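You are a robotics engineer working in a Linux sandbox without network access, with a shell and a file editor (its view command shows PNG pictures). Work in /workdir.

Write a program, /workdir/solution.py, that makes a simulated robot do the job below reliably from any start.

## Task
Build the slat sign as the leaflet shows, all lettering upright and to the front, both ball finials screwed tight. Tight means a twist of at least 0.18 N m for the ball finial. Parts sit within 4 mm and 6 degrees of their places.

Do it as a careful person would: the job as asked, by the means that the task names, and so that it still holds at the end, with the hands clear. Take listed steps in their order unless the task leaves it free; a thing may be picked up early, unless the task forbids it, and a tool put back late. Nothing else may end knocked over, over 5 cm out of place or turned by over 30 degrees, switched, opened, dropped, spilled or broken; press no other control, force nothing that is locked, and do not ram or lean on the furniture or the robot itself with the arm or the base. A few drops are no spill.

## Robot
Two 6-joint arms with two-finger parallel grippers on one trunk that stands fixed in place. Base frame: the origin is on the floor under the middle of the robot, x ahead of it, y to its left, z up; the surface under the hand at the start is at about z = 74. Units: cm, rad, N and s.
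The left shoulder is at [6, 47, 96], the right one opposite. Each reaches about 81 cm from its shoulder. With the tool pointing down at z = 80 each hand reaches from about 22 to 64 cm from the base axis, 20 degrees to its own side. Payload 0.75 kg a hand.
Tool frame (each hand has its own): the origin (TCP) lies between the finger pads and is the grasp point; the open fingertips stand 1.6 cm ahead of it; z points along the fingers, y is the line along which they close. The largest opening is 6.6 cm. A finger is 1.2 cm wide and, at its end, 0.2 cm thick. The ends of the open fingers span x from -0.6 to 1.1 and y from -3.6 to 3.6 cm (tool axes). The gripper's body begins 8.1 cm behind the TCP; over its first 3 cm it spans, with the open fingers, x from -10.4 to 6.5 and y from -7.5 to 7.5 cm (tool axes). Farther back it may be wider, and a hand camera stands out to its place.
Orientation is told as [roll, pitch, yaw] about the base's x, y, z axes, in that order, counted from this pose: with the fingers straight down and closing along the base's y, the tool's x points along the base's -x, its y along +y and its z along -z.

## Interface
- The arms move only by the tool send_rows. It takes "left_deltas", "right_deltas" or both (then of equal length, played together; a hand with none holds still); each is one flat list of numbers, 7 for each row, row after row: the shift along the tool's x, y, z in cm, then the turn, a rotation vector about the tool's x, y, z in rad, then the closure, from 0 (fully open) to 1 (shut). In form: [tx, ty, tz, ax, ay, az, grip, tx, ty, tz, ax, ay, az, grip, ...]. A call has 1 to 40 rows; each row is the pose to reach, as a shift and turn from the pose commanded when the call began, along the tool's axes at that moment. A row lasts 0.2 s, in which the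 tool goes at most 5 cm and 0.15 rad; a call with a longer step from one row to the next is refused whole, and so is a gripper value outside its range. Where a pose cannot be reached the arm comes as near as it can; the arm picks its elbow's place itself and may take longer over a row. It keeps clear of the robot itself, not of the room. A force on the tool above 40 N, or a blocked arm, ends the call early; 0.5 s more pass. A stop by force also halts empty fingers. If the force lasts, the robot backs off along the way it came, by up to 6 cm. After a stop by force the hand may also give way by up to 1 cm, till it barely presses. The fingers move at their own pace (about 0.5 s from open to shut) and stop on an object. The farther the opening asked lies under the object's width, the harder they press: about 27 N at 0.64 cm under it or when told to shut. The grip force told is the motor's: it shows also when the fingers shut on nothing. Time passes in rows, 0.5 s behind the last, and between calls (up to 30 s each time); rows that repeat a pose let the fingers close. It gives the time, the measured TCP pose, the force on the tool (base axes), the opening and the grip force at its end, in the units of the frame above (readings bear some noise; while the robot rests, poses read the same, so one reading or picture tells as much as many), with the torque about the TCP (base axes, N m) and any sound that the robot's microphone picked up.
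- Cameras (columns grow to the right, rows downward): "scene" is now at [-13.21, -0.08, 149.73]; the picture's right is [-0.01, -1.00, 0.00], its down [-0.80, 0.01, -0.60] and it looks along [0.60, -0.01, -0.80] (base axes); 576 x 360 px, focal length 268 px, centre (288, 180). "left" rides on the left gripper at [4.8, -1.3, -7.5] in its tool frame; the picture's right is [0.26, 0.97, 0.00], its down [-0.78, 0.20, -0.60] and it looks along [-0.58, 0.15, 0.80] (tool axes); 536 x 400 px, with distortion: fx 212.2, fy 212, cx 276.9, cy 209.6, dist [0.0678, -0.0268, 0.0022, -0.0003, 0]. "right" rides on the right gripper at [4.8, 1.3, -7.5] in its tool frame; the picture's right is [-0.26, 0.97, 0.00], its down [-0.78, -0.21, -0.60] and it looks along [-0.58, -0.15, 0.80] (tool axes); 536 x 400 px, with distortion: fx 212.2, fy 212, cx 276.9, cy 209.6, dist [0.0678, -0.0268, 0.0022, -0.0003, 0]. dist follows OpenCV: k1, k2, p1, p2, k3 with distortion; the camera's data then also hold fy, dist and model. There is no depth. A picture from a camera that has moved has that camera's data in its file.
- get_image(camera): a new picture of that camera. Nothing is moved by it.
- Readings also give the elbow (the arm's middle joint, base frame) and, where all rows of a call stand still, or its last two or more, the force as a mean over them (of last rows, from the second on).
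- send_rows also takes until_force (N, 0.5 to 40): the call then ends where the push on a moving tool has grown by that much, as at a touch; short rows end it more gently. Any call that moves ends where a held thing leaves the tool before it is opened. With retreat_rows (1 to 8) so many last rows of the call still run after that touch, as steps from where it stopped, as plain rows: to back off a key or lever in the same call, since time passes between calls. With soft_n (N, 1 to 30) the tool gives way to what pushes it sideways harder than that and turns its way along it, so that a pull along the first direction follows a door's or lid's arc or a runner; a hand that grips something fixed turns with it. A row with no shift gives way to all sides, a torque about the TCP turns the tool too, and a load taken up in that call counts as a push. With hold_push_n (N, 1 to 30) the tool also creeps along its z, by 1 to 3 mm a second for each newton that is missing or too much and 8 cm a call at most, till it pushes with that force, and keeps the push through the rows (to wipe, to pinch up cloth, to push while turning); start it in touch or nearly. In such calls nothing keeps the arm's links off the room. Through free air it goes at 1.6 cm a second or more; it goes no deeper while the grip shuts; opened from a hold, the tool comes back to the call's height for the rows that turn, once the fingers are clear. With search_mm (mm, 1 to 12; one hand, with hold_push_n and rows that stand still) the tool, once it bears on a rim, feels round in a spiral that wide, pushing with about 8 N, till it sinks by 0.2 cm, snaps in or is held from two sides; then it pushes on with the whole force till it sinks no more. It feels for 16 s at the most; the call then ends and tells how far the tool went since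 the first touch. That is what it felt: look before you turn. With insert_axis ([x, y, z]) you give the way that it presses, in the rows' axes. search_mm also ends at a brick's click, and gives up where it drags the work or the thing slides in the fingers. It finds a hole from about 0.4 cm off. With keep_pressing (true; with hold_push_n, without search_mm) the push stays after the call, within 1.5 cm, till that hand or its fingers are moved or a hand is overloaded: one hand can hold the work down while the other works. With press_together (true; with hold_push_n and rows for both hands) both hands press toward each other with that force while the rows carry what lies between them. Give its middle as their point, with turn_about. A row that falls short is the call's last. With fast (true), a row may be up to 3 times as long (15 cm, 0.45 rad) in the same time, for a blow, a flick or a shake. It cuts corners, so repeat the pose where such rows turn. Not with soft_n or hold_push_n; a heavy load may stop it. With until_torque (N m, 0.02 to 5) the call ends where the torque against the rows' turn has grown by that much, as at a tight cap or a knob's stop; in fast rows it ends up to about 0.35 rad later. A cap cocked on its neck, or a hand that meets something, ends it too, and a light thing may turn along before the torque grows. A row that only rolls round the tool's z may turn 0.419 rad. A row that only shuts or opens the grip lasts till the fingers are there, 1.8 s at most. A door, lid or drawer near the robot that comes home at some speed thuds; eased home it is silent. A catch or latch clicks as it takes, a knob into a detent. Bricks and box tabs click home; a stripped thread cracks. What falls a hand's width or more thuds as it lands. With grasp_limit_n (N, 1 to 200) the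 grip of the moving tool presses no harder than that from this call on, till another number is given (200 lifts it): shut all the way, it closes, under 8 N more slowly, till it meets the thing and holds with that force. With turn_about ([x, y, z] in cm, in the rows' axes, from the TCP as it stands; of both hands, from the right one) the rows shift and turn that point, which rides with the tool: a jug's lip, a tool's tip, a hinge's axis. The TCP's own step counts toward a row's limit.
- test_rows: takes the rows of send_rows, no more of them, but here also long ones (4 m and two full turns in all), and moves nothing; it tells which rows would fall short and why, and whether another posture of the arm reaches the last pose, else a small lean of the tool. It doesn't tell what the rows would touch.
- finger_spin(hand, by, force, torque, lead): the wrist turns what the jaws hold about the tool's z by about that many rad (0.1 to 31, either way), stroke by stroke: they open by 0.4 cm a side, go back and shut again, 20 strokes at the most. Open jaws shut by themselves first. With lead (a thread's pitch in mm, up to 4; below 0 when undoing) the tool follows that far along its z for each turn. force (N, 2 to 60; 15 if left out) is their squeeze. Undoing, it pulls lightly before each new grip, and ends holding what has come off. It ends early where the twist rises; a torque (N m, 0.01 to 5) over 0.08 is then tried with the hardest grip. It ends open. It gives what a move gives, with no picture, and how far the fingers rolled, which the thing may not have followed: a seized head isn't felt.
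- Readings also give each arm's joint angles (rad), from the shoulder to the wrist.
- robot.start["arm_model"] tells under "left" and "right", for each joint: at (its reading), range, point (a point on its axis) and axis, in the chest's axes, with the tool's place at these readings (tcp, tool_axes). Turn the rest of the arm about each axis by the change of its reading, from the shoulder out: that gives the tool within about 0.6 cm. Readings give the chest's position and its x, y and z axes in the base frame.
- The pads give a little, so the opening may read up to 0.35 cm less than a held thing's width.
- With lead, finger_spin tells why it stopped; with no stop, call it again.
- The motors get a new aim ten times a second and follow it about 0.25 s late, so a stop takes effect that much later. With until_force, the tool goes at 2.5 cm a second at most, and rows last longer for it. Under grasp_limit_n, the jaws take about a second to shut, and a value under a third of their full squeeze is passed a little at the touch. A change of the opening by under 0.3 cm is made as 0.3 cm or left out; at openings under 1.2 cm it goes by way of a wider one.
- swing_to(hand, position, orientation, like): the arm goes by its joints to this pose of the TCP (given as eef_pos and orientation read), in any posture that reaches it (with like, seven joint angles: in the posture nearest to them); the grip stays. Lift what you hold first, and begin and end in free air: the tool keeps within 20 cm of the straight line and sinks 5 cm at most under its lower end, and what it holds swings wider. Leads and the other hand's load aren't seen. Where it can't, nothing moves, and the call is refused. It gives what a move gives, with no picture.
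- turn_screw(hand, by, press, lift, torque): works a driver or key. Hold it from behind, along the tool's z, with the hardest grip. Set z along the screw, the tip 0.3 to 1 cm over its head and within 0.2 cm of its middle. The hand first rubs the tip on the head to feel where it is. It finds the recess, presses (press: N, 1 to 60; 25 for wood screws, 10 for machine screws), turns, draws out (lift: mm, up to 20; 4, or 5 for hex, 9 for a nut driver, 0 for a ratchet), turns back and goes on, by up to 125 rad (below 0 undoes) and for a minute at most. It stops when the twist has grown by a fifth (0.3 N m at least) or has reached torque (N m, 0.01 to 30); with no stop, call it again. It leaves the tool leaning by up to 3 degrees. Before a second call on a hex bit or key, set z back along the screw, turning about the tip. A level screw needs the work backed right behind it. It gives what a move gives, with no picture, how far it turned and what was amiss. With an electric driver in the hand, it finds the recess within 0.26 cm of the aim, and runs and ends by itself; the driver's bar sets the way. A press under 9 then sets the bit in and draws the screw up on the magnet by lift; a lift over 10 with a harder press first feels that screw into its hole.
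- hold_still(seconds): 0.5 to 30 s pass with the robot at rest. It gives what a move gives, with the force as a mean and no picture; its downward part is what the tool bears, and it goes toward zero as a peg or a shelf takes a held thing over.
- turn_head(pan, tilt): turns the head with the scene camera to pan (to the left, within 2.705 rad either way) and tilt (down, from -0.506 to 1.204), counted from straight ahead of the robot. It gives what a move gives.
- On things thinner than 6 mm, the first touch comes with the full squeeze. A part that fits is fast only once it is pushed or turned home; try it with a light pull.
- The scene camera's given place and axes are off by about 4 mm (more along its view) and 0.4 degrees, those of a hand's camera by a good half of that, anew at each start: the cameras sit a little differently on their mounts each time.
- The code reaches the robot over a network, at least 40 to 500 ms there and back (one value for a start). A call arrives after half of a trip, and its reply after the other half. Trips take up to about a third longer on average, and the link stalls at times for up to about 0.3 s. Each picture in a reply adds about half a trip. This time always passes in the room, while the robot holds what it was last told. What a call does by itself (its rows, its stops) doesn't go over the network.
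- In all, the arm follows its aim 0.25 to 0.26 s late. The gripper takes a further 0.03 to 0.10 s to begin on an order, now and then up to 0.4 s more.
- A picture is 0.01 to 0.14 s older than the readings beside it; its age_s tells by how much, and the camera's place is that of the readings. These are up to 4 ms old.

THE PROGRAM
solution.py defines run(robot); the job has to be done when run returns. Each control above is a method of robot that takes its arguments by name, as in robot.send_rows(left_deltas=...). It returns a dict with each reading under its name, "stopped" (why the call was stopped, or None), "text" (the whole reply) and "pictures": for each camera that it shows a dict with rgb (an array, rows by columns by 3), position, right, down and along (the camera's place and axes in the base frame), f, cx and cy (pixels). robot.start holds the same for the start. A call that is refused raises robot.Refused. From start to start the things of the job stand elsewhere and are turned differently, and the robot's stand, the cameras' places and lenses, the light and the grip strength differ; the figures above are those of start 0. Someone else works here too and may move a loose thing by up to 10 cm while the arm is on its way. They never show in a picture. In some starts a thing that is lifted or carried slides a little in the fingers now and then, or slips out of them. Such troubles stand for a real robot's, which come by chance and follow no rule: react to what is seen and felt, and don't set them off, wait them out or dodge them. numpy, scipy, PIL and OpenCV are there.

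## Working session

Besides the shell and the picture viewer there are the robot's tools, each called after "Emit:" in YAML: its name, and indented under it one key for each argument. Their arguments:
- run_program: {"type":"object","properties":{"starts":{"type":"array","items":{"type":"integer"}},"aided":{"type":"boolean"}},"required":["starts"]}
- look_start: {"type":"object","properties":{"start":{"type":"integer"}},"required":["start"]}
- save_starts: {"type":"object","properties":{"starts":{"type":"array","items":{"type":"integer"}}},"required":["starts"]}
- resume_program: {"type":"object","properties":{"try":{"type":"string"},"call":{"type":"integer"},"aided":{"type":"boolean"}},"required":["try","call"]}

Start 0 reads:
clock: 0.0
left_eef_pos: [32.28, 14.47, 99.52]
left_orientation: [0.016, 0.014, -0.004]
left_ft_force: [0.4, 0.0, -0.4]
left_torque: [0.01, -0.01, 0.01]
left_grip_width: 6.6
left_grasp_force: 0.0
left_joint angles: [0.89, 0.229, 0.0, 1.489, 0.002, 1.447, 0.885]
left_elbow: [13.91, 37.19, 123.9]
right_eef_pos: [27.48, -8.97, 107.26]
right_orientation: [-0.019, 0.01, 0.005]
right_ft_force: [0.7, 0.3, 0.6]
right_torque: [-0.02, 0.01, 0.0]
right_grip_width: 6.6
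right_grasp_force: 0.0
right_joint angles: [1.056, 0.295, 0.0, 1.134, 0.0, 1.735, 1.051]
right_elbow: [13.1, -34.51, 123.01]
chest position: [0.01, -0.01, 95.99]
chest axes: [[1.0, 0.0, 0.0], [0.0, 1.0, 0.0], [0.0, 0.0, 1.0]]
head pan, tilt: [-0.01, 0.923]
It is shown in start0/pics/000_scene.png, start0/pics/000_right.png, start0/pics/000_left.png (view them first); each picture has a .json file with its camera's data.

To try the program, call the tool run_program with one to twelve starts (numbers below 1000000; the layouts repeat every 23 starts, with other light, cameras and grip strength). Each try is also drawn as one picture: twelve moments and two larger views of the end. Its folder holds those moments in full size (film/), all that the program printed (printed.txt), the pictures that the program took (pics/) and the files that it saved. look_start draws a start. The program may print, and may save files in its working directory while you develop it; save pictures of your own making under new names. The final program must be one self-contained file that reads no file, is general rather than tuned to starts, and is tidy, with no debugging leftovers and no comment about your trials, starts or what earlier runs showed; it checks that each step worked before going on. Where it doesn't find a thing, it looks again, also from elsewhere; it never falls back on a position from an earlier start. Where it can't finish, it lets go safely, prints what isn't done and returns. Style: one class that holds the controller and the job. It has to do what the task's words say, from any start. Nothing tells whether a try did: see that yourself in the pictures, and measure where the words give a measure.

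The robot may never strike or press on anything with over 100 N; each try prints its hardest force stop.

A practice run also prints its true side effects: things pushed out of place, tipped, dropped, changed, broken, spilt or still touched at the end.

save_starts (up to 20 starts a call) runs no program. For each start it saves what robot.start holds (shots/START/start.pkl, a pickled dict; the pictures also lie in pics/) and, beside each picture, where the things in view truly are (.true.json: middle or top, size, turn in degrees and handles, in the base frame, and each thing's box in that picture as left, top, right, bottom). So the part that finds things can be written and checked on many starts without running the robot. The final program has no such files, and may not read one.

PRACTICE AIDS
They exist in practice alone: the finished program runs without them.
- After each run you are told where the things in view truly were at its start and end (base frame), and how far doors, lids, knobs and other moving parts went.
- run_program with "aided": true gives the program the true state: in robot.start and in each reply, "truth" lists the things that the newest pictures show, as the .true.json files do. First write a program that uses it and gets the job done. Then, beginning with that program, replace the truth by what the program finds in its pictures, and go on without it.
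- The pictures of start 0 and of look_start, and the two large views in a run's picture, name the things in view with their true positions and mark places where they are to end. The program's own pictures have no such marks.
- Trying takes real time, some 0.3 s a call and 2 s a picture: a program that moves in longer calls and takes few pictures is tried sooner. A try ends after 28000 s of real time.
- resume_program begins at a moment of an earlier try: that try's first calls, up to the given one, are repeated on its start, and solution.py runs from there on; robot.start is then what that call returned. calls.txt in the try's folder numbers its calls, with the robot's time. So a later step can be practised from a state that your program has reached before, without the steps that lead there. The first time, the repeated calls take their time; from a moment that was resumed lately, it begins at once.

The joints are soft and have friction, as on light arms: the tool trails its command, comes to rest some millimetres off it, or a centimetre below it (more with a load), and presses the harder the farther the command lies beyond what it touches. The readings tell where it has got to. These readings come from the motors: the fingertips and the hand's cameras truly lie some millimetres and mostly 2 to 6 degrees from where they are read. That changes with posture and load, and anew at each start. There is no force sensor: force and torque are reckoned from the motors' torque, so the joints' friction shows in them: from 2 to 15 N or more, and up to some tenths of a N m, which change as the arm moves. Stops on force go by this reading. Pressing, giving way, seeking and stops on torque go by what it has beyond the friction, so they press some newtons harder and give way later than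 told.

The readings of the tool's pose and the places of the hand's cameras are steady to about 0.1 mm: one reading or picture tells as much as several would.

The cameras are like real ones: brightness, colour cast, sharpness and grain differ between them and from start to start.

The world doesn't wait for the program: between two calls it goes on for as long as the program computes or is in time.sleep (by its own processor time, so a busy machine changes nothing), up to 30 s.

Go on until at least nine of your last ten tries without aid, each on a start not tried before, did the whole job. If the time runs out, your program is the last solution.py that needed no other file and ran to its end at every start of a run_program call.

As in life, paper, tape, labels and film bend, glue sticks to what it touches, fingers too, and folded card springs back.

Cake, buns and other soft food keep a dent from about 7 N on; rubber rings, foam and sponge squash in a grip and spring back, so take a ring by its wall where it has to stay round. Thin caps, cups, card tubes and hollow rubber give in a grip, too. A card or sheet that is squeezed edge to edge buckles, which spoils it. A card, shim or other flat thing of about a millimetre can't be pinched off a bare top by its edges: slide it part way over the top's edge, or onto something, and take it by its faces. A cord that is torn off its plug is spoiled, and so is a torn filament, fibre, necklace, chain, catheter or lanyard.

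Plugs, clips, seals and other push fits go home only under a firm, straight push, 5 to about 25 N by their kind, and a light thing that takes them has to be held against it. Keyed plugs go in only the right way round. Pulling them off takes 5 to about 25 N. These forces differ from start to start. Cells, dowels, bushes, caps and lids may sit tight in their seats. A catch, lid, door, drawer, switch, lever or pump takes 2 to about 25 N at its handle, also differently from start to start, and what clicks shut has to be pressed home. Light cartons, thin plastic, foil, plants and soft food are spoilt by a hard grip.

```bash
cd /workdir; ls -laR . | head -50; for f in start0/pics/*.json; do echo $f; cat $f; echo; done; nproc; free -g; python3 -V
```

```text
.:
total 16
drwxr-xr-x  4 agent agent 4096 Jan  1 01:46 .
drwxr-xr-x 22 root  root  4096 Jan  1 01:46 ..
drwxr-xr-x  2 agent agent 4096 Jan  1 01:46 pics
drwxr-xr-x  3 agent agent 4096 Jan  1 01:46 start0

./pics:
total 8
drwxr-xr-x 2 agent agent 4096 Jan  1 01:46 .
drwxr-xr-x 4 agent agent 4096 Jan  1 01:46 ..

./start0:
total 12
drwxr-xr-x 3 agent agent 4096 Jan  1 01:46 .
drwxr-xr-x 4 agent agent 4096 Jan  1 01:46 ..
drwxr-xr-x 2 agent agent 4096 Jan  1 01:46 pics

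./start0/pics:
total 856
drwxr-xr-x 2 agent agent   4096 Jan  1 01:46 .
drwxr-xr-x 3 agent agent   4096 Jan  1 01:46 ..
-rw-r--r-- 1 agent agent    275 Jan  1  1970 000_left.json
-rw-r--r-- 1 agent agent 266018 Jan  1  1970 000_left.png
-rw-r--r-- 1 agent agent    276 Jan  1  1970 000_right.json
-rw-r--r-- 1 agent agent 288941 Jan  1  1970 000_right.png
-rw-r--r-- 1 agent agent    198 Jan  1  1970 000_scene.json
-rw-r--r-- 1 agent agent 296338 Jan  1  1970 000_scene.png
start0/pics/000_left.json
{"position": [27.62, 13.15, 107.11], "right": [-0.2518, 0.9676, 0.0178], "down": [0.7849, 0.1934, 0.5886], "along": [0.5661, 0.1622, -0.8082], "f": 212.2, "cx": 276.9, "cy": 209.6, "fy": 212.0, "dist": [0.0678, -0.0268, 0.0022, -0.0003, 0], "model": "radial", "age_s": 0.052}
start0/pics/000_right.json
{"position": [22.85, -7.5, 114.86], "right": [0.2508, 0.9678, -0.0216], "down": [0.7828, -0.1896, 0.5927], "along": [0.5695, -0.1656, -0.8051], "f": 212.2, "cx": 276.9, "cy": 209.6, "fy": 212.0, "dist": [0.0678, -0.0268, 0.0022, -0.0003, 0], "model": "radial", "age_s": 0.025}
start0/pics/000_scene.json
{"position": [-13.21, -0.08, 149.73], "right": [-0.0103, -0.9999, 0.0], "down": [-0.7978, 0.0082, -0.6029], "along": [0.6029, -0.0062, -0.7978], "f": 268.1, "cx": 288.0, "cy": 180.0, "age_s": 0.027}
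2
               total        used        free      shared  buff/cache   available
Mem:               3           0           3           0           0           3
Swap:              0           0           0
Python 3.13.15
```

View /workdir/start0/pics/000_scene.png

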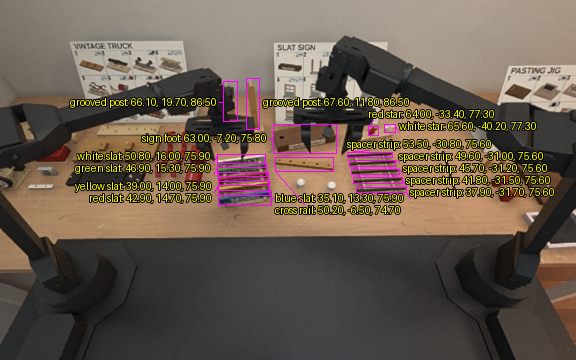

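View /workdir/start0/pics/000_right.png

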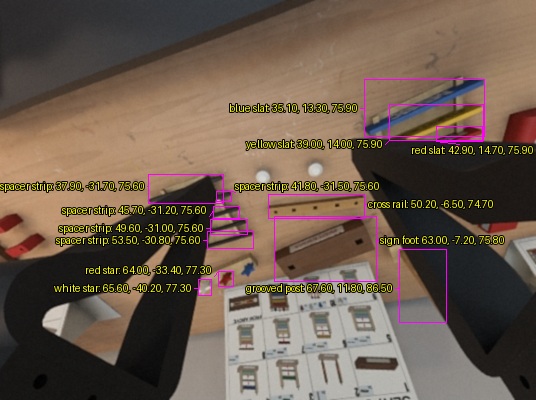

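View /workdir/start0/pics/000_left.png

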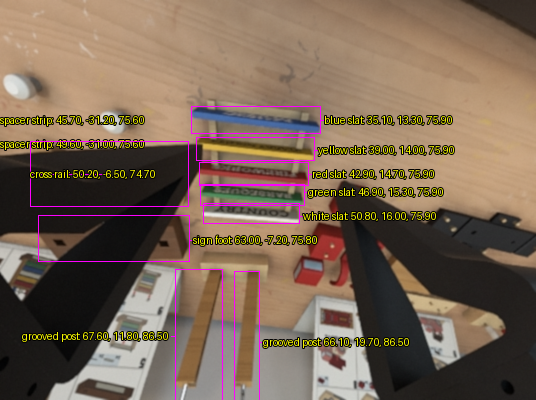

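Emit:
save_starts:
  starts: [0,1,2,3,4,5,6,7,8,9,10,11,12,13,14,15,16,17,18,19]

```text
shots/0: start.pkl, pics/000_scene.true.json, pics/000_right.true.json, pics/000_left.true.json
shots/1: start.pkl, pics/000_scene.true.json, pics/000_right.true.json, pics/000_left.true.json
shots/2: start.pkl, pics/000_scene.true.json, pics/000_right.true.json, pics/000_left.true.json
shots/3: start.pkl, pics/000_scene.true.json, pics/000_right.true.json, pics/000_left.true.json
shots/4: start.pkl, pics/000_scene.true.json, pics/000_right.true.json, pics/000_left.true.json
shots/5: start.pkl, pics/000_scene.true.json, pics/000_right.true.json, pics/000_left.true.json
shots/6: start.pkl, pics/000_scene.true.json, pics/000_right.true.json, pics/000_left.true.json
shots/7: start.pkl, pics/000_scene.true.json, pics/000_right.true.json, pics/000_left.true.json
shots/8: start.pkl, pics/000_scene.true.json, pics/000_right.true.json, pics/000_left.true.json
shots/9: start.pkl, pics/000_scene.true.json, pics/000_right.true.json, pics/000_left.true.json
shots/10: start.pkl, pics/000_scene.true.json, pics/000_right.true.json, pics/000_left.true.json
shots/11: start.pkl, pics/000_scene.true.json, pics/000_right.true.json, pics/000_left.true.json
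shots/12: start.pkl, pics/000_scene.true.json, pics/000_right.true.json, pics/000_left.true.json
shots/13: start.pkl, pics/000_scene.true.json, pics/000_right.true.json, pics/000_left.true.json
shots/14: start.pkl, pics/000_scene.true.json, pics/000_right.true.json, pics/000_left.true.json
shots/15: start.pkl, pics/000_scene.true.json, pics/000_right.true.json, pics/000_left.true.json
shots/16: start.pkl, pics/000_scene.true.json, pics/000_right.true.json, pics/000_left.true.json
shots/17: start.pkl, pics/000_scene.true.json, pics/000_right.true.json, pics/000_left.true.json
shots/18: start.pkl, pics/000_scene.true.json, pics/000_right.true.json, pics/000_left.true.json
shots/19: start.pkl, pics/000_scene.true.json, pics/000_right.true.json, pics/000_left.true.json
```

Emit:
look_start:
  start: 1

```text
clock: 0.0
left_eef_pos: [32.79, 13.26, 103.89]
left_orientation: [0.017, 0.017, 0.0]
left_ft_force: [0.7, 0.5, 0.6]
left_torque: [0.01, 0.01, -0.02]
left_grip_width: 6.6
left_grasp_force: 0.0
left_joint angles: [0.897, 0.264, 0.0, 1.292, 0.003, 1.611, 0.895]
left_elbow: [14.51, 36.41, 123.41]
right_eef_pos: [33.25, -11.64, 98.66]
right_orientation: [-0.018, 0.014, 0.004]
right_ft_force: [-0.2, 0.2, 0.0]
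right_torque: [0.01, -0.03, 0.01]
right_grip_width: 6.6
right_grasp_force: 0.0
right_joint angles: [0.915, 0.33, 0.0, 1.37, 0.002, 1.464, 0.909]
right_elbow: [15.4, -34.91, 122.5]
chest position: [-0.0, -0.02, 96.0]
chest axes: [[1.0, 0.0, 0.0], [0.0, 1.0, 0.0], [0.0, 0.0, 1.0]]
head pan, tilt: [0.077, 0.925]
pictures: runs/002_start1/pics/000_scene.png, runs/002_start1/pics/000_right.png, runs/002_start1/pics/000_left.png
```

```bash
cd /workdir; ls -R shots/0 runs; cat shots/0/pics/000_scene.true.json; echo; python3 -c "
import pickle
d=pickle.load(open('shots/0/start.pkl','rb'))
for k,v in d.items():
    if k=='pictures':
        for c,p in v.items(): print(c,{a:(b if a!='rgb' else b.shape) for a,b in p.items()})
    else: print(k,':',v)
"; pip list 2>/dev/null
```

```text
runs:
002_start1

runs/002_start1:
pics

runs/002_start1/pics:
000_left.json
000_left.png
000_right.json
000_right.png
000_scene.json
000_scene.png

shots/0:
pics
start.pkl

shots/0/pics:
000_left.json
000_left.png
000_left.true.json
000_right.json
000_right.png
000_right.true.json
000_scene.json
000_scene.png
000_scene.true.json
{"time_s": 0.0, "things": [{"name": "sign foot", "centre": [63.0, -7.2, 75.8], "size": [23.0, 8.6, 3.6], "yaw": -77.0, "tilt": 0, "foot_top_z": [74.0, 77.6], "box": [273, 124, 336, 153]}, {"name": "grooved post", "centre": [66.1, 19.7, 86.5], "size": [2.4, 2.4, 23.6], "yaw": -79.0, "tilt": 0, "foot_top_z": [74.7, 98.3], "box": [223, 81, 237, 121]}, {"name": "grooved post", "centre": [67.6, 11.8, 86.5], "size": [2.4, 2.4, 23.6], "yaw": 101.0, "tilt": 0, "foot_top_z": [74.7, 98.3], "box": [246, 78, 259, 129]}, {"name": "spacer strip", "centre": [37.9, -31.7, 75.6], "size": [16.8, 0.8, 0.8], "yaw": -87.0, "tilt": 0, "foot_top_z": [75.2, 76.0], "box": [356, 187, 406, 192]}, {"name":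 "green slat", "centre": [46.9, 15.3, 75.9], "size": [16.8, 0.8, 2.9], "yaw": -80.0, "tilt": 0, "foot_top_z": [74.5, 77.4], "box": [217, 163, 266, 176]}, {"name": "spacer strip", "centre": [41.8, -31.5, 75.6], "size": [16.8, 0.8, 0.8], "yaw": -87.0, "tilt": 0, "foot_top_z": [75.2, 76.0], "box": [353, 177, 402, 183]}, {"name": "blue slat", "centre": [35.1, 13.3, 75.9], "size": [16.8, 0.8, 2.9], "yaw": -80.0, "tilt": 0, "foot_top_z": [74.5, 77.4], "box": [218, 190, 271, 205]}, {"name": "spacer strip", "centre": [45.7, -31.2, 75.6], "size": [16.8, 0.8, 0.8], "yaw": -87.0, "tilt": 0, "foot_top_z": [75.2, 76.0], "box": [351, 169, 399, 174]}, {"name": "white slat", "centre": [50.8, 16.0, 75.9], "size": [16.8, 0.8, 2.9], "yaw": -80.0, "tilt": 0, "foot_top_z": [74.5, 77.4], "box": [217, 154, 265, 167]}, {"name": "spacer strip", "centre": [49.6, -31.0, 75.6], "size": [16.8, 0.8, 0.8], "yaw": -87.0, "tilt": 0, "foot_top_z": [75.2, 76.0], "box": [349, 160, 395, 166]}, {"name": "yellow slat", "centre": [39.0, 14.0, 75.9], "size": [16.8, 0.8, 2.9], "yaw": -80.0, "tilt": 0, "foot_top_z": [74.5, 77.4], "box": [218, 181, 269, 195]}, {"name": "spacer strip", "centre": [53.5, -30.8, 75.6], "size": [16.8, 0.8, 0.8], "yaw": -87.0, "tilt": 0, "foot_top_z": [75.2, 76.0], "box": [347, 152, 392, 157]}, {"name": "red slat", "centre": [42.9, 14.7, 75.9], "size": [16.8, 0.8, 2.9], "yaw": -80.0, "tilt": 0, "foot_top_z": [74.5, 77.4], "box": [218, 172, 268, 185]}, {"name": "cross rail", "centre": [50.2, -6.5, 74.7], "size": [21.2, 2.4, 1.4], "yaw": -99.0, "tilt": 0, "foot_top_z": [74.0, 75.4], "box": [275, 157, 333, 171]}, {"name": "red star", "centre": [64.0, -33.4, 77.3], "size": [4.2, 0.8, 5.2], "yaw": -77.0, "tilt": 0, "foot_top_z": [74.7, 79.9], "box": [368, 126, 378, 135]}, {"name": "white star",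 "centre": [65.6, -40.2, 77.3], "size": [4.2, 0.8, 5.2], "yaw": -77.0, "tilt": 0, "foot_top_z": [74.7, 79.9], "box": [384, 124, 395, 132]}]}
stopped : None
text : clock: 0.0
left_eef_pos: [32.28, 14.47, 99.52]
left_orientation: [0.016, 0.014, -0.004]
left_ft_force: [0.4, 0.0, -0.4]
left_torque: [0.01, -0.01, 0.01]
left_grip_width: 6.6
left_grasp_force: 0.0
left_joint angles: [0.89, 0.229, 0.0, 1.489, 0.002, 1.447, 0.885]
left_elbow: [13.91, 37.19, 123.9]
right_eef_pos: [27.48, -8.97, 107.26]
right_orientation: [-0.019, 0.01, 0.005]
right_ft_force: [0.7, 0.3, 0.6]
right_torque: [-0.02, 0.01, 0.0]
right_grip_width: 6.6
right_grasp_force: 0.0
right_joint angles: [1.056, 0.295, 0.0, 1.134, 0.0, 1.735, 1.051]
right_elbow: [13.1, -34.51, 123.01]
chest position: [0.01, -0.01, 95.99]
chest axes: [[1.0, 0.0, 0.0], [0.0, 1.0, 0.0], [0.0, 0.0, 1.0]]
head pan, tilt: [-0.01, 0.923]
clock : 0.0
left_eef_pos : [32.28, 14.47, 99.52]
left_orientation : [0.016, 0.014, -0.004]
left_ft_force : [0.4, 0.0, -0.4]
left_torque : [0.01, -0.01, 0.01]
left_grip_width : 6.6
left_grasp_force : 0.0
left_joint angles : [0.89, 0.229, 0.0, 1.489, 0.002, 1.447, 0.885]
left_elbow : [13.91, 37.19, 123.9]
right_eef_pos : [27.48, -8.97, 107.26]
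right_orientation : [-0.019, 0.01, 0.005]
right_ft_force : [0.7, 0.3, 0.6]
right_torque : [-0.02, 0.01, 0.0]
right_grip_width : 6.6
right_grasp_force : 0.0
right_joint angles : [1.056, 0.295, 0.0, 1.134, 0.0, 1.735, 1.051]
right_elbow : [13.1, -34.51, 123.01]
chest position : [0.01, -0.01, 95.99]
chest axes : [[1.0, 0.0, 0.0], [0.0, 1.0, 0.0], [0.0, 0.0, 1.0]]
head pan, tilt : [-0.01, 0.923]
scene {'position': array([-1.3210e+01, -8.0000e-02,  1.4973e+02]), 'right': array([-0.0103, -0.9999,  0.    ]), 'down': array([-0.7978,  0.0082, -0.6029]), 'along': array([ 0.6029, -0.0062, -0.7978]), 'f': 268.1, 'cx': 288.0, 'cy': 180.0, 'age_s': 0.027, 'rgb': (360, 576, 3)}
right {'position': array([ 22.85,  -7.5 , 114.86]), 'right': array([ 0.2508,  0.9678, -0.0216]), 'down': array([ 0.7828, -0.1896,  0.5927]), 'along': array([ 0.5695, -0.1656, -0.8051]), 'f': 212.2, 'cx': 276.9, 'cy': 209.6, 'fy': 212.0, 'dist': array([ 0.0678, -0.0268,  0.0022, -0.0003,  0.    ]), 'model': 'radial', 'age_s': 0.025, 'rgb': (400, 536, 3)}
left {'position': array([ 27.62,  13.15, 107.11]), 'right': array([-0.2518,  0.9676,  0.0178]), 'down': array([0.7849, 0.1934, 0.5886]), 'along': array([ 0.5661,  0.1622, -0.8082]), 'f': 212.2, 'cx': 276.9, 'cy': 209.6, 'fy': 212.0, 'dist': array([ 0.0678, -0.0268,  0.0022, -0.0003,  0.    ]), 'model': 'radial', 'age_s': 0.052, 'rgb': (400, 536, 3)}
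arm_model : {'left': {'at': [0.89064, 0.22794, 0.0, 1.48894, 0.00157, 1.44635, 0.88541], 'range': [[-3.05433, 3.05433], [-1.81514, 1.22173], [0.0, 0.0], [0.03491, 3.10669], [-3.05433, 3.05433], [-1.8326, 2.19911], [-3.05433, 3.05433]], 'point': [[6.0, 47.0, -4.8], [6.0, 47.0, 0.0], [6.0, 47.0, 0.0], [13.91, 37.22, 27.88], [26.36, 21.84, 24.97], [32.58, 14.14, 23.51], [32.42, 14.31, 13.04]], 'axis': [[0.0, 0.0, -1.0], [0.7775, 0.6289, 0.0], [0.0, 0.0, 0.0], [0.7775, 0.6289, 0.0], [-0.6222, 0.7692, 0.1455], [0.7773, 0.6291, -0.0016], [0.0149, -0.0158, 0.9998]], 'slides': [False, False, False, False, False, False, False], 'tcp': [32.29, 14.46, 3.54], 'tool_axes': [[-0.9999, 0.0041, 0.0141], [0.0043, 0.9999, 0.0157], [-0.0141, 0.0158, -0.9998]]}, 'right': {'at': [1.05662, 0.29409, 0.0, 1.13446, 0.00017, 1.73468, 1.05051], 'range': [[-3.05433, 3.05433], [-1.81514, 1.22173], [0.0, 0.0], [0.03491, 3.10669], [-3.05433, 3.05433], [-1.8326, 2.19911], [-3.05433, 3.05433]], 'point': [[6.0, -47.0, -4.81], [6.0, -47.0, 0.0], [6.0, -47.0, 0.0], [13.08, -34.46, 26.98], [22.82, -17.23, 29.82], [27.69, -8.61, 31.24], [27.58, -8.8, 20.77]], 'axis': [[0.0, 0.0, 1.0], [-0.8707, 0.4919, 0.0], [0.0, 0.0, 0.0], [-0.8707, 0.4919, 0.0], [0.4869, 0.8619, 0.1418], [-0.8707, 0.4918, 0.0002], [-0.0108, -0.0187, -0.9998]], 'slides': [False, False, False, False, False, False, False], 'tcp': [27.48, -8.98, 11.27], 'tool_axes': [[-0.9999, -0.0051, 0.0101], [-0.0053, 0.9998, -0.0187], [-0.01, -0.0187, -0.9998]]}}
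```

View /workdir/runs/002_start1/pics/000_scene.png

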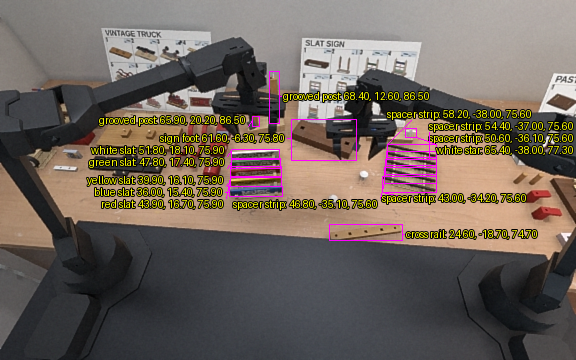

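```bash
cd /workdir; mkdir -p tools tmp; cat > tools/mont.py <<'E'
import sys, cv2, numpy as np
def mont(ims, cols, out=None, labels=None):
    h=max(i.shape[0] for i in ims); w=max(i.shape[1] for i in ims)
    rows=(len(ims)+cols-1)//cols
    M=np.zeros((rows*h,cols*w,3),np.uint8)
    for k,i in enumerate(ims):
        if i.ndim==2: i=cv2.cvtColor(i,cv2.COLOR_GRAY2BGR)
        r,c=divmod(k,cols); M[r*h:r*h+i.shape[0],c*w:c*w+i.shape[1]]=i
        if labels: cv2.putText(M,str(labels[k]),(c*w+3,r*h+14),0,0.45,(0,255,255),1)
    if out: cv2.imwrite(out,M)
    return M
if __name__=='__main__':
    out=sys.argv[1]; cols=int(sys.argv[2]); s=float(sys.argv[3])
    fs=sys.argv[4:]
    ims=[cv2.resize(cv2.imread(f),None,fx=s,fy=s,interpolation=cv2.INTER_CUBIC if s>1 else cv2.INTER_AREA) for f in fs]
    mont(ims,cols,out,[f.split('/')[-1] for f in fs])
E
python3 - <<'E'
import sys; sys.path.insert(0,'tools')
from mont import *
import pickle
ims=[pickle.load(open(f'shots/{i}/start.pkl','rb'))['pictures']['scene']['rgb'][:260,:,::-1].copy() for i in range(20)]
mont(ims[:12],3,'tmp/a.png',list(range(12)))
mont(ims[12:],3,'tmp/b.png',list(range(12,20)))
E
```

```text
(no output)
```

View /workdir/tmp/a.png

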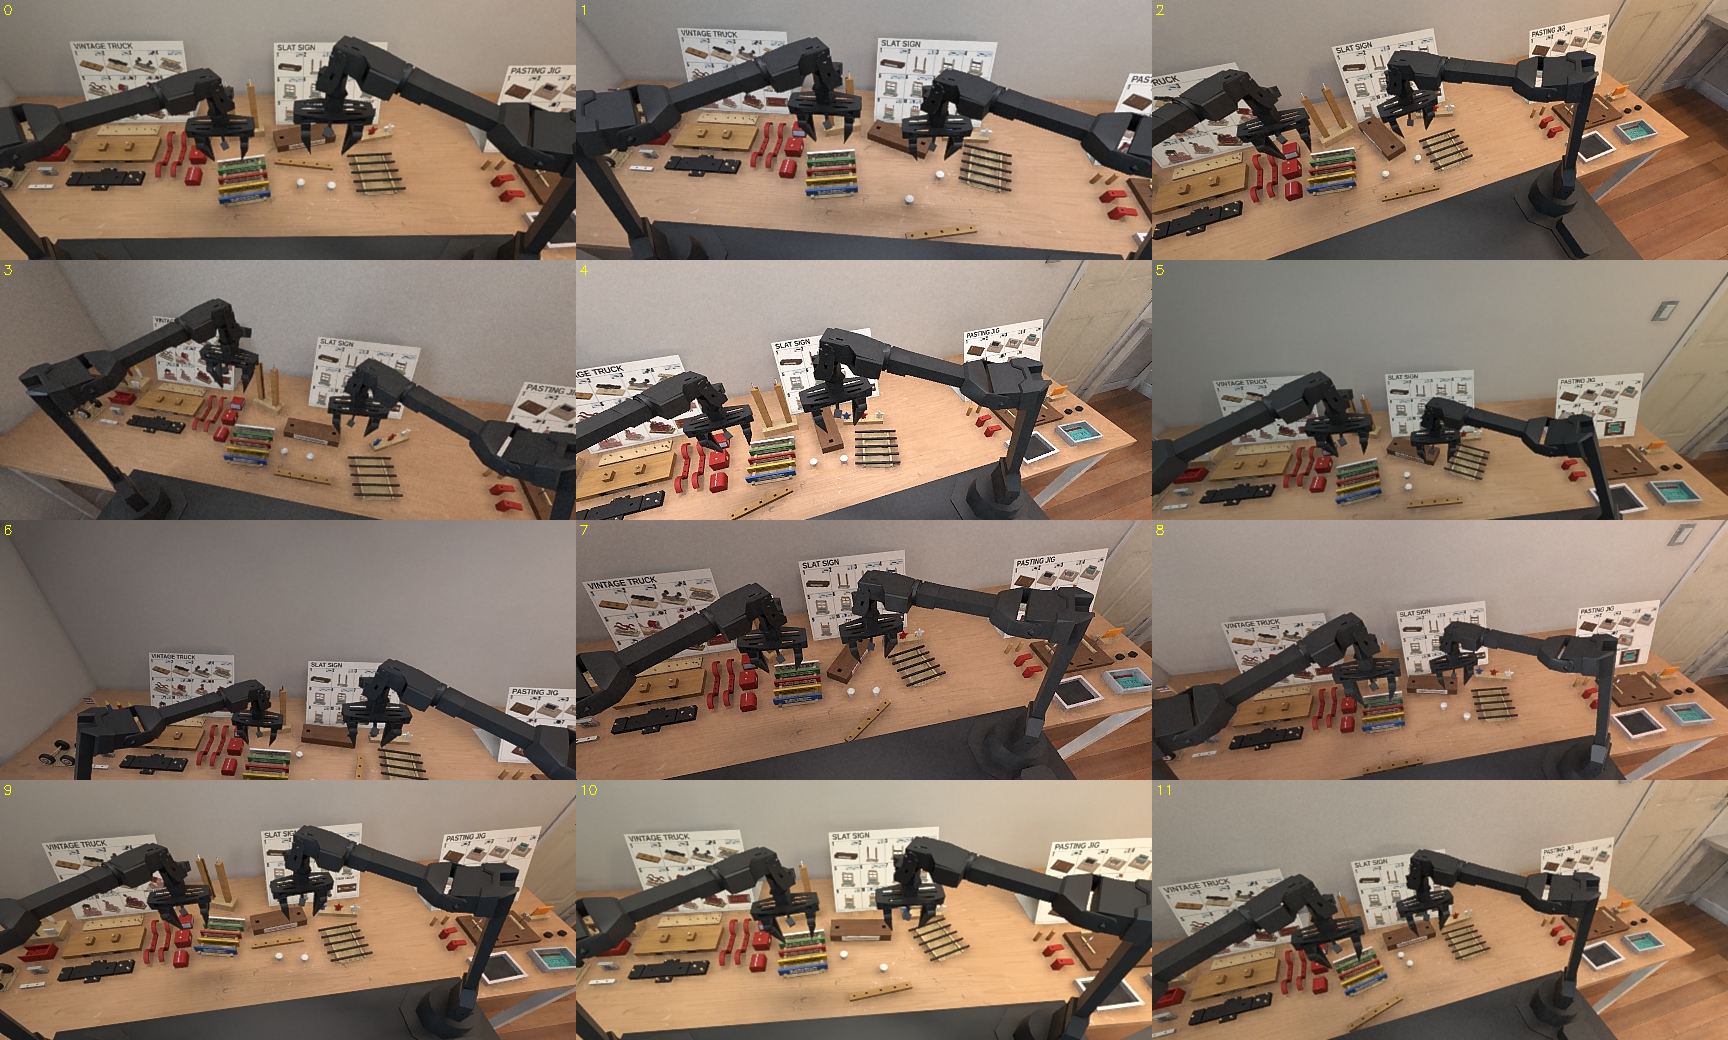

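Emit:
save_starts:
  starts: [20,21,22,23,24,25]

```text
shots/20: start.pkl, pics/000_scene.true.json, pics/000_right.true.json, pics/000_left.true.json
shots/21: start.pkl, pics/000_scene.true.json, pics/000_right.true.json, pics/000_left.true.json
shots/22: start.pkl, pics/000_scene.true.json, pics/000_right.true.json, pics/000_left.true.json
shots/23: start.pkl, pics/000_scene.true.json, pics/000_right.true.json, pics/000_left.true.json
shots/24: start.pkl, pics/000_scene.true.json, pics/000_right.true.json, pics/000_left.true.json
shots/25: start.pkl, pics/000_scene.true.json, pics/000_right.true.json, pics/000_left.true.json
```

```bash
cd /workdir; python3 - <<'E'
import json,pickle
for i in range(26):
    T={}
    for c in ['scene','left','right']:
        for t in json.load(open(f'shots/{i}/pics/000_{c}.true.json'))['things']:
            T[(t['name'],tuple(t['centre']))]=t
    d=pickle.load(open(f'shots/{i}/start.pkl','rb'))
    print('---',i,d['head pan, tilt'],d['left_eef_pos'],d['right_eef_pos'])
    s=''
    sp=[]
    for k in sorted(T):
        t=T[k]
        if t['name']=='spacer strip': sp.append(t); continue
        s+=f"{t['name']}{t['centre'][:2] if 'foot' not in t['name'] else t['centre']}{t['yaw']:.0f} "
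    print(s.replace(' slat','').replace('grooved ','').replace(', ',','), 'SP',len(sp),sp[0]['centre'],sp[-1]['centre'],[x['yaw'] for x in sp][0])
E
```

```text
--- 0 [-0.01, 0.923] [32.28, 14.47, 99.52] [27.48, -8.97, 107.26]
blue[35.1,13.3]-80 cross rail[50.2,-6.5]-99 green[46.9,15.3]-80 post[66.1,19.7]-79 post[67.6,11.8]101 red[42.9,14.7]-80 red star[64.0,-33.4]-77 sign foot[63.0,-7.2,75.8]-77 white[50.8,16.0]-80 white star[65.6,-40.2]-77 yellow[39.0,14.0]-80  SP 5 [37.9, -31.7, 75.6] [53.5, -30.8, 75.6] -87.0
--- 1 [0.077, 0.925] [32.79, 13.26, 103.89] [33.25, -11.64, 98.66]
blue[36.0,15.4]-80 cross rail[24.6,-18.7]102 green[47.8,17.4]-80 post[65.9,20.2]-71 post[68.4,12.6]109 red[43.9,16.7]-80 red star[65.3,-31.0]-90 sign foot[61.6,-6.3,75.8]67 white[51.8,18.1]-80 white star[65.4,-38.0]-90 yellow[39.9,16.1]-80  SP 5 [43.0, -34.2, 75.6] [58.2, -38.0, 75.6] -104.0
--- 2 [-0.365, 1.009] [37.07, 19.21, 100.75] [32.86, -12.75, 101.07]
blue[40.5,18.6]-99 cross rail[29.0,-7.5]-96 green[52.4,16.7]-99 post[65.8,17.5]-70 post[68.5,10.0]110 red[48.4,17.4]-99 red star[65.1,-30.0]-105 sign foot[58.1,-3.7,75.8]-160 white[56.3,16.1]-99 white star[63.2,-36.7]-105 yellow[44.5,18.0]-99  SP 5 [35.4, -27.2, 75.6] [51.0, -26.2, 75.6] -86.0
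--- 3 [0.215, 0.878] [37.39, 28.1, 108.14] [34.44, -7.25, 100.35]
blue[33.8,27.9]-86 cross rail[31.9,5.4]-90 green[45.8,28.7]-86 post[65.0,23.7]69 post[67.9,31.2]-111 red[41.8,28.5]-86 red star[56.0,-26.7]-56 sign foot[53.4,5.0,75.8]-93 white[49.7,29.0]-86 white star[59.8,-32.5]-56 yellow[37.8,28.2]-86  SP 5 [29.9, -21.5, 75.6] [45.2, -18.5, 75.6] -79.0
--- 4 [-0.321, 0.869] [37.52, 18.25, 98.91] [27.13, -9.96, 108.14]
blue[40.7,14.3]-97 cross rail[32.0,18.5]-77 green[52.6,12.9]-97 post[65.1,4.8]90 post[65.1,12.8]-90 red[48.6,13.4]-97 red star[58.3,-25.4]-106 sign foot[57.6,-9.2,75.8]1 white[56.6,12.4]-97 white star[56.4,-32.1]-106 yellow[44.7,13.8]-97  SP 5 [34.7, -23.5, 75.6] [49.6, -27.9, 75.6] -106.0
--- 5 [-0.124, 0.777] [30.25, 18.45, 107.73] [34.74, -5.35, 95.93]
blue[36.4,24.6]-80 cross rail[30.7,-4.0]89 green[48.2,26.7]-80 post[73.2,22.5]69 post[76.0,30.0]-111 red[44.3,26.0]-80 red star[64.1,-21.7]-89 sign foot[57.4,3.1,75.8]-116 white[52.2,27.4]-80 white star[64.2,-28.7]-89 yellow[40.3,25.3]-80  SP 5 [42.2, -17.1, 75.6] [56.0, -24.3, 75.6] -118.0
--- 6 [0.07, 0.648] [39.52, 13.2, 96.13] [30.91, -17.18, 107.8]
blue[36.1,12.3]-91 cross rail[43.7,-22.5]-14 green[48.1,12.2]-91 post[66.0,15.9]-74 post[68.1,8.2]106 red[44.1,12.2]-91 red star[64.1,-38.8]-91 sign foot[63.4,-12.2,75.8]85 white[52.1,12.1]-91 white star[64.0,-45.8]-91 yellow[40.1,12.3]-91  SP 5 [40.7, -38.9, 75.6] [56.2, -40.7, 75.6] -97.0
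--- 7 [-0.218, 0.963] [33.91, 9.81, 101.13] [32.42, -14.06, 100.88]
blue[41.3,9.8]-93 cross rail[28.2,-12.8]-54 green[53.3,9.0]-93 post[66.4,18.6]-58 post[70.7,11.9]122 red[49.3,9.3]-93 red star[63.3,-35.9]-91 sign foot[56.8,-12.2,75.8]-38 white[57.3,8.8]-93 white star[63.1,-42.8]-91 yellow[45.3,9.5]-93  SP 5 [40.4, -38.0, 75.6] [55.7, -35.1, 75.6] -79.0
--- 8 [-0.187, 0.862] [27.73, 8.46, 106.81] [38.91, -14.8, 96.07]
blue[40.5,12.5]-90 cross rail[23.4,9.7]-89 green[52.5,12.4]-90 post[66.6,16.0]-87 post[67.0,8.0]93 red[48.5,12.4]-90 red star[60.5,-40.4]-108 sign foot[59.5,-10.4,75.8]-104 white[56.5,12.4]-90 white star[58.4,-47.0]-108 yellow[44.5,12.4]-90  SP 5 [36.4, -34.0, 75.6] [51.9, -35.4, 75.6] -95.0
--- 9 [-0.147, 0.955] [37.16, 19.15, 100.48] [33.38, -11.36, 103.46]
blue[46.2,19.0]-104 cross rail[47.5,-5.3]-88 green[57.8,16.1]-104 post[72.4,13.6]66 post[75.7,20.9]-114 red[54.0,17.1]-104 red star[60.5,-33.4]-103 sign foot[58.4,-6.9,75.8]-83 white[61.7,15.1]-104 white star[59.0,-40.2]-103 yellow[50.1,18.0]-104  SP 5 [35.6, -32.1, 75.6] [51.2, -30.8, 75.6] -85.0
--- 10 [-0.089, 0.927] [32.92, 12.87, 100.95] [31.8, -15.33, 103.32]
blue[39.8,15.9]-85 cross rail[29.8,-9.6]-81 green[51.8,17.0]-85 post[68.4,22.1]-78 post[70.1,14.3]102 red[47.8,16.6]-85 red star[64.5,-31.1]-90 sign foot[56.6,-5.0,75.8]-94 white[55.8,17.3]-85 white star[64.6,-38.1]-90 yellow[43.8,16.3]-85  SP 5 [43.0, -36.5, 75.6] [57.8, -31.4, 75.6] -71.0
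--- 11 [-0.309, 0.908] [27.42, 9.45, 105.55] [32.56, -13.63, 103.86]
blue[38.8,9.7]-77 cross rail[26.6,8.1]108 green[50.5,12.3]-77 post[65.8,18.7]-67 post[68.9,11.3]113 red[46.6,11.4]-77 red star[63.6,-36.3]-84 sign foot[59.4,-12.1,75.8]-85 white[54.4,13.1]-77 white star[64.4,-43.2]-84 yellow[42.7,10.5]-77  SP 5 [40.8, -36.0, 75.6] [56.3, -35.0, 75.6] -86.0
--- 12 [-0.229, 0.85] [40.09, 30.97, 103.45] [28.6, -3.49, 104.59]
blue[39.9,25.9]-83 cross rail[47.8,1.6]-92 green[51.8,27.4]-83 post[67.6,22.4]56 post[72.0,29.0]-124 red[47.8,26.9]-83 red star[58.7,-27.1]-102 sign foot[59.4,4.2,75.8]-81 white[55.7,27.9]-83 white star[57.2,-33.9]-102 yellow[43.8,26.4]-83  SP 5 [35.7, -19.3, 75.6] [51.0, -22.7, 75.6] -103.0
--- 13 [-0.01, 0.806] [35.51, 22.16, 103.2] [27.8, -7.64, 104.32]
blue[39.0,12.0]-86 cross rail[55.5,-10.2]89 green[51.0,12.8]-86 post[67.0,11.3]67 post[70.2,18.6]-113 red[47.0,12.5]-86 red star[64.0,-28.9]-89 sign foot[26.1,3.8,75.8]-104 white[55.0,13.1]-86 white star[64.1,-35.9]-89 yellow[43.0,12.2]-86  SP 5 [42.5, -28.6, 75.6] [57.4, -33.4, 75.6] -108.0
--- 14 [-0.122, 0.932] [43.45, 28.99, 98.38] [34.8, -5.0, 101.11]
blue[41.1,26.7]-86 cross rail[26.4,0.3]-84 green[53.1,27.5]-86 post[66.4,26.4]-54 post[71.1,20.0]126 red[49.1,27.3]-86 red star[63.5,-24.9]-91 sign foot[54.0,2.1,75.8]-100 white[57.1,27.8]-86 white star[63.4,-31.8]-91 yellow[45.1,27.0]-86  SP 5 [41.7, -21.6, 75.6] [57.3, -21.2, 75.6] -89.0
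--- 15 [-0.283, 0.962] [27.03, 10.53, 107.83] [31.96, -15.01, 103.69]
blue[36.1,19.2]-94 cross rail[33.7,5.6]-7 green[48.1,18.4]-94 post[66.2,11.9]72 post[68.7,19.5]-108 red[44.1,18.6]-94 red star[63.8,-31.7]-90 sign foot[55.9,-6.5,75.8]-102 white[52.1,18.1]-94 white star[63.8,-38.7]-90 yellow[40.1,18.9]-94  SP 5 [35.8, -30.5, 75.6] [50.6, -35.2, 75.6] -108.0
--- 16 [0.108, 0.881] [32.07, 14.83, 102.26] [33.98, -9.16, 98.91]
blue[44.7,16.7]-82 cross rail[30.3,-7.8]-80 green[56.6,18.4]-82 post[68.9,19.8]-62 post[72.6,12.7]118 red[52.6,17.8]-82 red star[63.8,-35.1]-91 sign foot[58.2,-4.8,75.8]-93 white[60.5,19.0]-82 white star[63.6,-42.0]-91 yellow[48.7,17.3]-82  SP 5 [43.0, -28.7, 75.6] [58.6, -28.6, 75.6] -90.0
--- 17 [-0.117, 0.656] [32.05, 14.93, 102.26] [32.09, -14.87, 101.2]
blue[41.0,17.6]-89 cross rail[47.1,-4.9]-95 green[53.0,17.7]-89 post[67.9,14.2]78 post[69.6,22.0]-102 red[49.0,17.7]-89 red star[58.6,-29.6]-90 sign foot[60.6,-6.6,75.8]-111 white[57.0,17.8]-89 white star[58.6,-36.5]-90 yellow[45.0,17.6]-89  SP 5 [37.3, -31.4, 75.6] [52.4, -35.5, 75.6] -105.0
--- 18 [-0.309, 0.813] [29.81, 19.15, 108.4] [33.69, -10.32, 98.82]
blue[42.7,17.8]-90 cross rail[47.1,-3.2]-93 green[54.7,17.8]-90 post[71.2,24.2]-83 post[72.2,16.3]97 red[50.7,17.8]-90 red star[61.1,-26.2]-89 sign foot[31.0,13.1,75.8]90 white[58.7,17.7]-90 white star[61.2,-33.1]-89 yellow[46.7,17.8]-90  SP 5 [39.1, -29.2, 75.6] [53.6, -23.4, 75.6] -68.0
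--- 19 [0.115, 0.836] [32.84, 13.09, 104.94] [39.42, -13.52, 96.17]
blue[30.5,9.6]-79 cross rail[35.2,-18.2]10 green[42.3,11.9]-79 post[72.5,12.0]89 post[72.7,20.0]-91 red[38.4,11.2]-79 red star[64.5,-31.1]-93 sign foot[60.8,-7.3,75.8]-114 white[46.2,12.7]-79 white star[64.1,-38.0]-93 yellow[34.5,10.4]-79  SP 5 [39.2, -34.2, 75.6] [54.8, -34.4, 75.6] -91.0
--- 20 [-0.012, 0.878] [33.29, 11.95, 101.25] [31.98, -14.99, 103.87]
blue[41.0,17.5]-95 cross rail[28.5,-2.8]56 green[53.0,16.4]-95 post[70.2,22.5]-60 post[74.2,15.6]120 red[49.0,16.8]-95 red star[61.3,-30.0]-88 sign foot[57.5,-7.3,75.8]-102 white[57.0,16.1]-95 white star[61.6,-37.0]-88 yellow[45.0,17.1]-95  SP 5 [30.1, -24.1, 75.6] [45.6, -25.8, 75.6] -96.0
--- 21 [0.021, 0.731] [44.3, 29.41, 101.76] [28.33, -5.2, 103.79]
blue[43.2,26.4]-88 cross rail[48.6,3.1]-91 green[55.2,26.9]-88 post[67.6,31.2]-70 post[70.4,23.7]110 red[51.2,26.7]-88 red star[59.9,-26.3]-80 sign foot[59.7,3.8,75.8]75 white[59.2,27.1]-88 white star[61.1,-33.2]-80 yellow[47.2,26.6]-88  SP 5 [34.1, -20.3, 75.6] [48.8, -25.5, 75.6] -109.0
--- 22 [0.162, 1.007] [36.26, 30.83, 108.44] [34.63, -5.95, 99.01]
blue[37.3,27.1]-84 cross rail[36.3,5.6]-94 green[49.2,28.4]-84 post[71.6,27.8]-86 post[72.2,19.8]94 red[45.2,27.9]-84 red star[64.2,-24.9]-98 sign foot[55.2,3.6,75.8]-94 white[53.2,28.8]-84 white star[63.2,-31.8]-98 yellow[41.3,27.5]-84  SP 5 [40.0, -27.0, 75.6] [55.3, -24.1, 75.6] -79.0
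--- 23 [-0.218, 0.761] [33.07, 12.61, 104.75] [36.87, -19.59, 100.45]
blue[35.1,13.3]-80 cross rail[50.2,-6.5]-99 green[46.9,15.3]-80 post[66.1,19.7]-79 post[67.6,11.8]101 red[42.9,14.7]-80 red star[64.0,-33.4]-77 sign foot[63.0,-7.2,75.8]-77 white[50.8,16.0]-80 white star[65.6,-40.2]-77 yellow[39.0,14.0]-80  SP 5 [37.9, -31.7, 75.6] [53.5, -30.8, 75.6] -87.0
--- 24 [-0.073, 0.759] [35.66, 21.88, 104.45] [26.82, -10.7, 106.32]
blue[36.0,15.4]-80 cross rail[24.6,-18.7]102 green[47.8,17.4]-80 post[65.9,20.2]-71 post[68.4,12.6]109 red[43.9,16.7]-80 red star[65.3,-31.0]-90 sign foot[61.6,-6.3,75.8]67 white[51.8,18.1]-80 white star[65.4,-38.0]-90 yellow[39.9,16.1]-80  SP 5 [43.0, -34.2, 75.6] [58.2, -38.0, 75.6] -104.0
--- 25 [-0.356, 0.867] [31.34, 16.52, 107.91] [27.68, -8.12, 108.24]
blue[40.5,18.6]-99 cross rail[29.0,-7.5]-96 green[52.4,16.7]-99 post[65.8,17.5]-70 post[68.5,10.0]110 red[48.4,17.4]-99 red star[65.1,-30.0]-105 sign foot[58.1,-3.7,75.8]-160 white[56.3,16.1]-99 white star[63.2,-36.7]-105 yellow[44.5,18.0]-99  SP 5 [35.4, -27.2, 75.6] [51.0, -26.2, 75.6] -86.0
```

```bash
cd /workdir; cat > tools/base.py <<'E'
import numpy as np, cv2, pickle
from scipy.spatial.transform import Rotation as Rot
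R0=np.diag([-1.,1.,-1.])
def ori2R(o): return Rot.from_euler('xyz',o).as_matrix()@R0
def R2ori(R): return Rot.from_matrix(R@R0.T).as_euler('xyz')
def rpy(r,p,y): return ori2R(np.radians([r,p,y]))
class Bot:
    def __init__(s,robot):
        s.r=robot; s.last=robot.start
        s.cmd={h:(np.array(s.last[h+'_eef_pos'],float),ori2R(s.last[h+'_orientation'])) for h in('left','right')}
        s.grip={'left':0.,'right':0.}
        s.log=[]
    def meas(s,h): return np.array(s.last[h+'_eef_pos'],float),ori2R(s.last[h+'_orientation'])
    def move(s,h,p,R=None,grip=None,step=3.,astep=.12,hold=0,**kw):
        p0,Ra=s.cmd[h]; p=np.array(p,float)
        if R is None: R=Ra
        if grip is not None: s.grip[h]=grip
        rv=Rot.from_matrix(Ra.T@R).as_rotvec(); d=Ra.T@(p-p0)
        n=int(max(1,np.ceil(np.linalg.norm(d)/step),np.ceil(np.linalg.norm(rv)/astep)))
        n=min(n,40-hold)
        rows=[]
        for k in list(range(1,n+1))+[n]*hold: rows+=list(d*k/n)+list(rv*k/n)+[s.grip[h]]
        s.last=s.r.send_rows(**{h+'_deltas':[float(x) for x in rows]},**kw)
        s.cmd[h]=(p,R)
        m=s.meas(h)
        print(h,'cmd',p.round(2),'meas',m[0].round(2),'rot err',np.degrees(Rot.from_matrix(m[1]@R.T).as_rotvec()).round(2),s.last['stopped'],list(s.last['pictures']))
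        return s.last
    def snap(s,c,tag=''):
        r=s.r.get_image(camera=c)
        s.log.append(dict(tag=tag,cam=c,pic=r['pictures'][c],last={k:v for k,v in s.last.items() if k!='pictures'},reply={k:v for k,v in r.items() if k!='pictures'}))
        return r
    def save(s): pickle.dump(s.log,open('log.pkl','wb'))
E
cat > tmp/e1.py <<'E'
def run(robot):
    import os
    print(os.getcwd(), os.listdir('.'))
    print(robot.start.get('truth'))
    b=Bot(robot)
    r=b.move('left',[25,40,105],rpy(0,0,0))
    print(r['text']); print(r.keys())
    b.move('right',[25,-40,105],rpy(0,0,0))
    r=b.snap('scene'); print(r['text']); print(r.keys()); print(r.get('truth'))
    r=robot.turn_head(pan=-0.1,tilt=0.62); print(r['text'])
    b.snap('scene')
    b.move('right',[45,-14,100],rpy(0,-30,0)); b.snap('right')
    b.move('right',[58,-14,95],rpy(0,-35,0)); b.snap('right')
    for y,z in [(-3,100),(-14,100),(-25,100),(-25,89),(-14,89),(-3,89)]:
        b.move('right',[64,y,z],rpy(0,-35,10)); b.snap('right')
    b.save()
E
cat tools/base.py tmp/e1.py > solution.py
```

```text
(no output)
```

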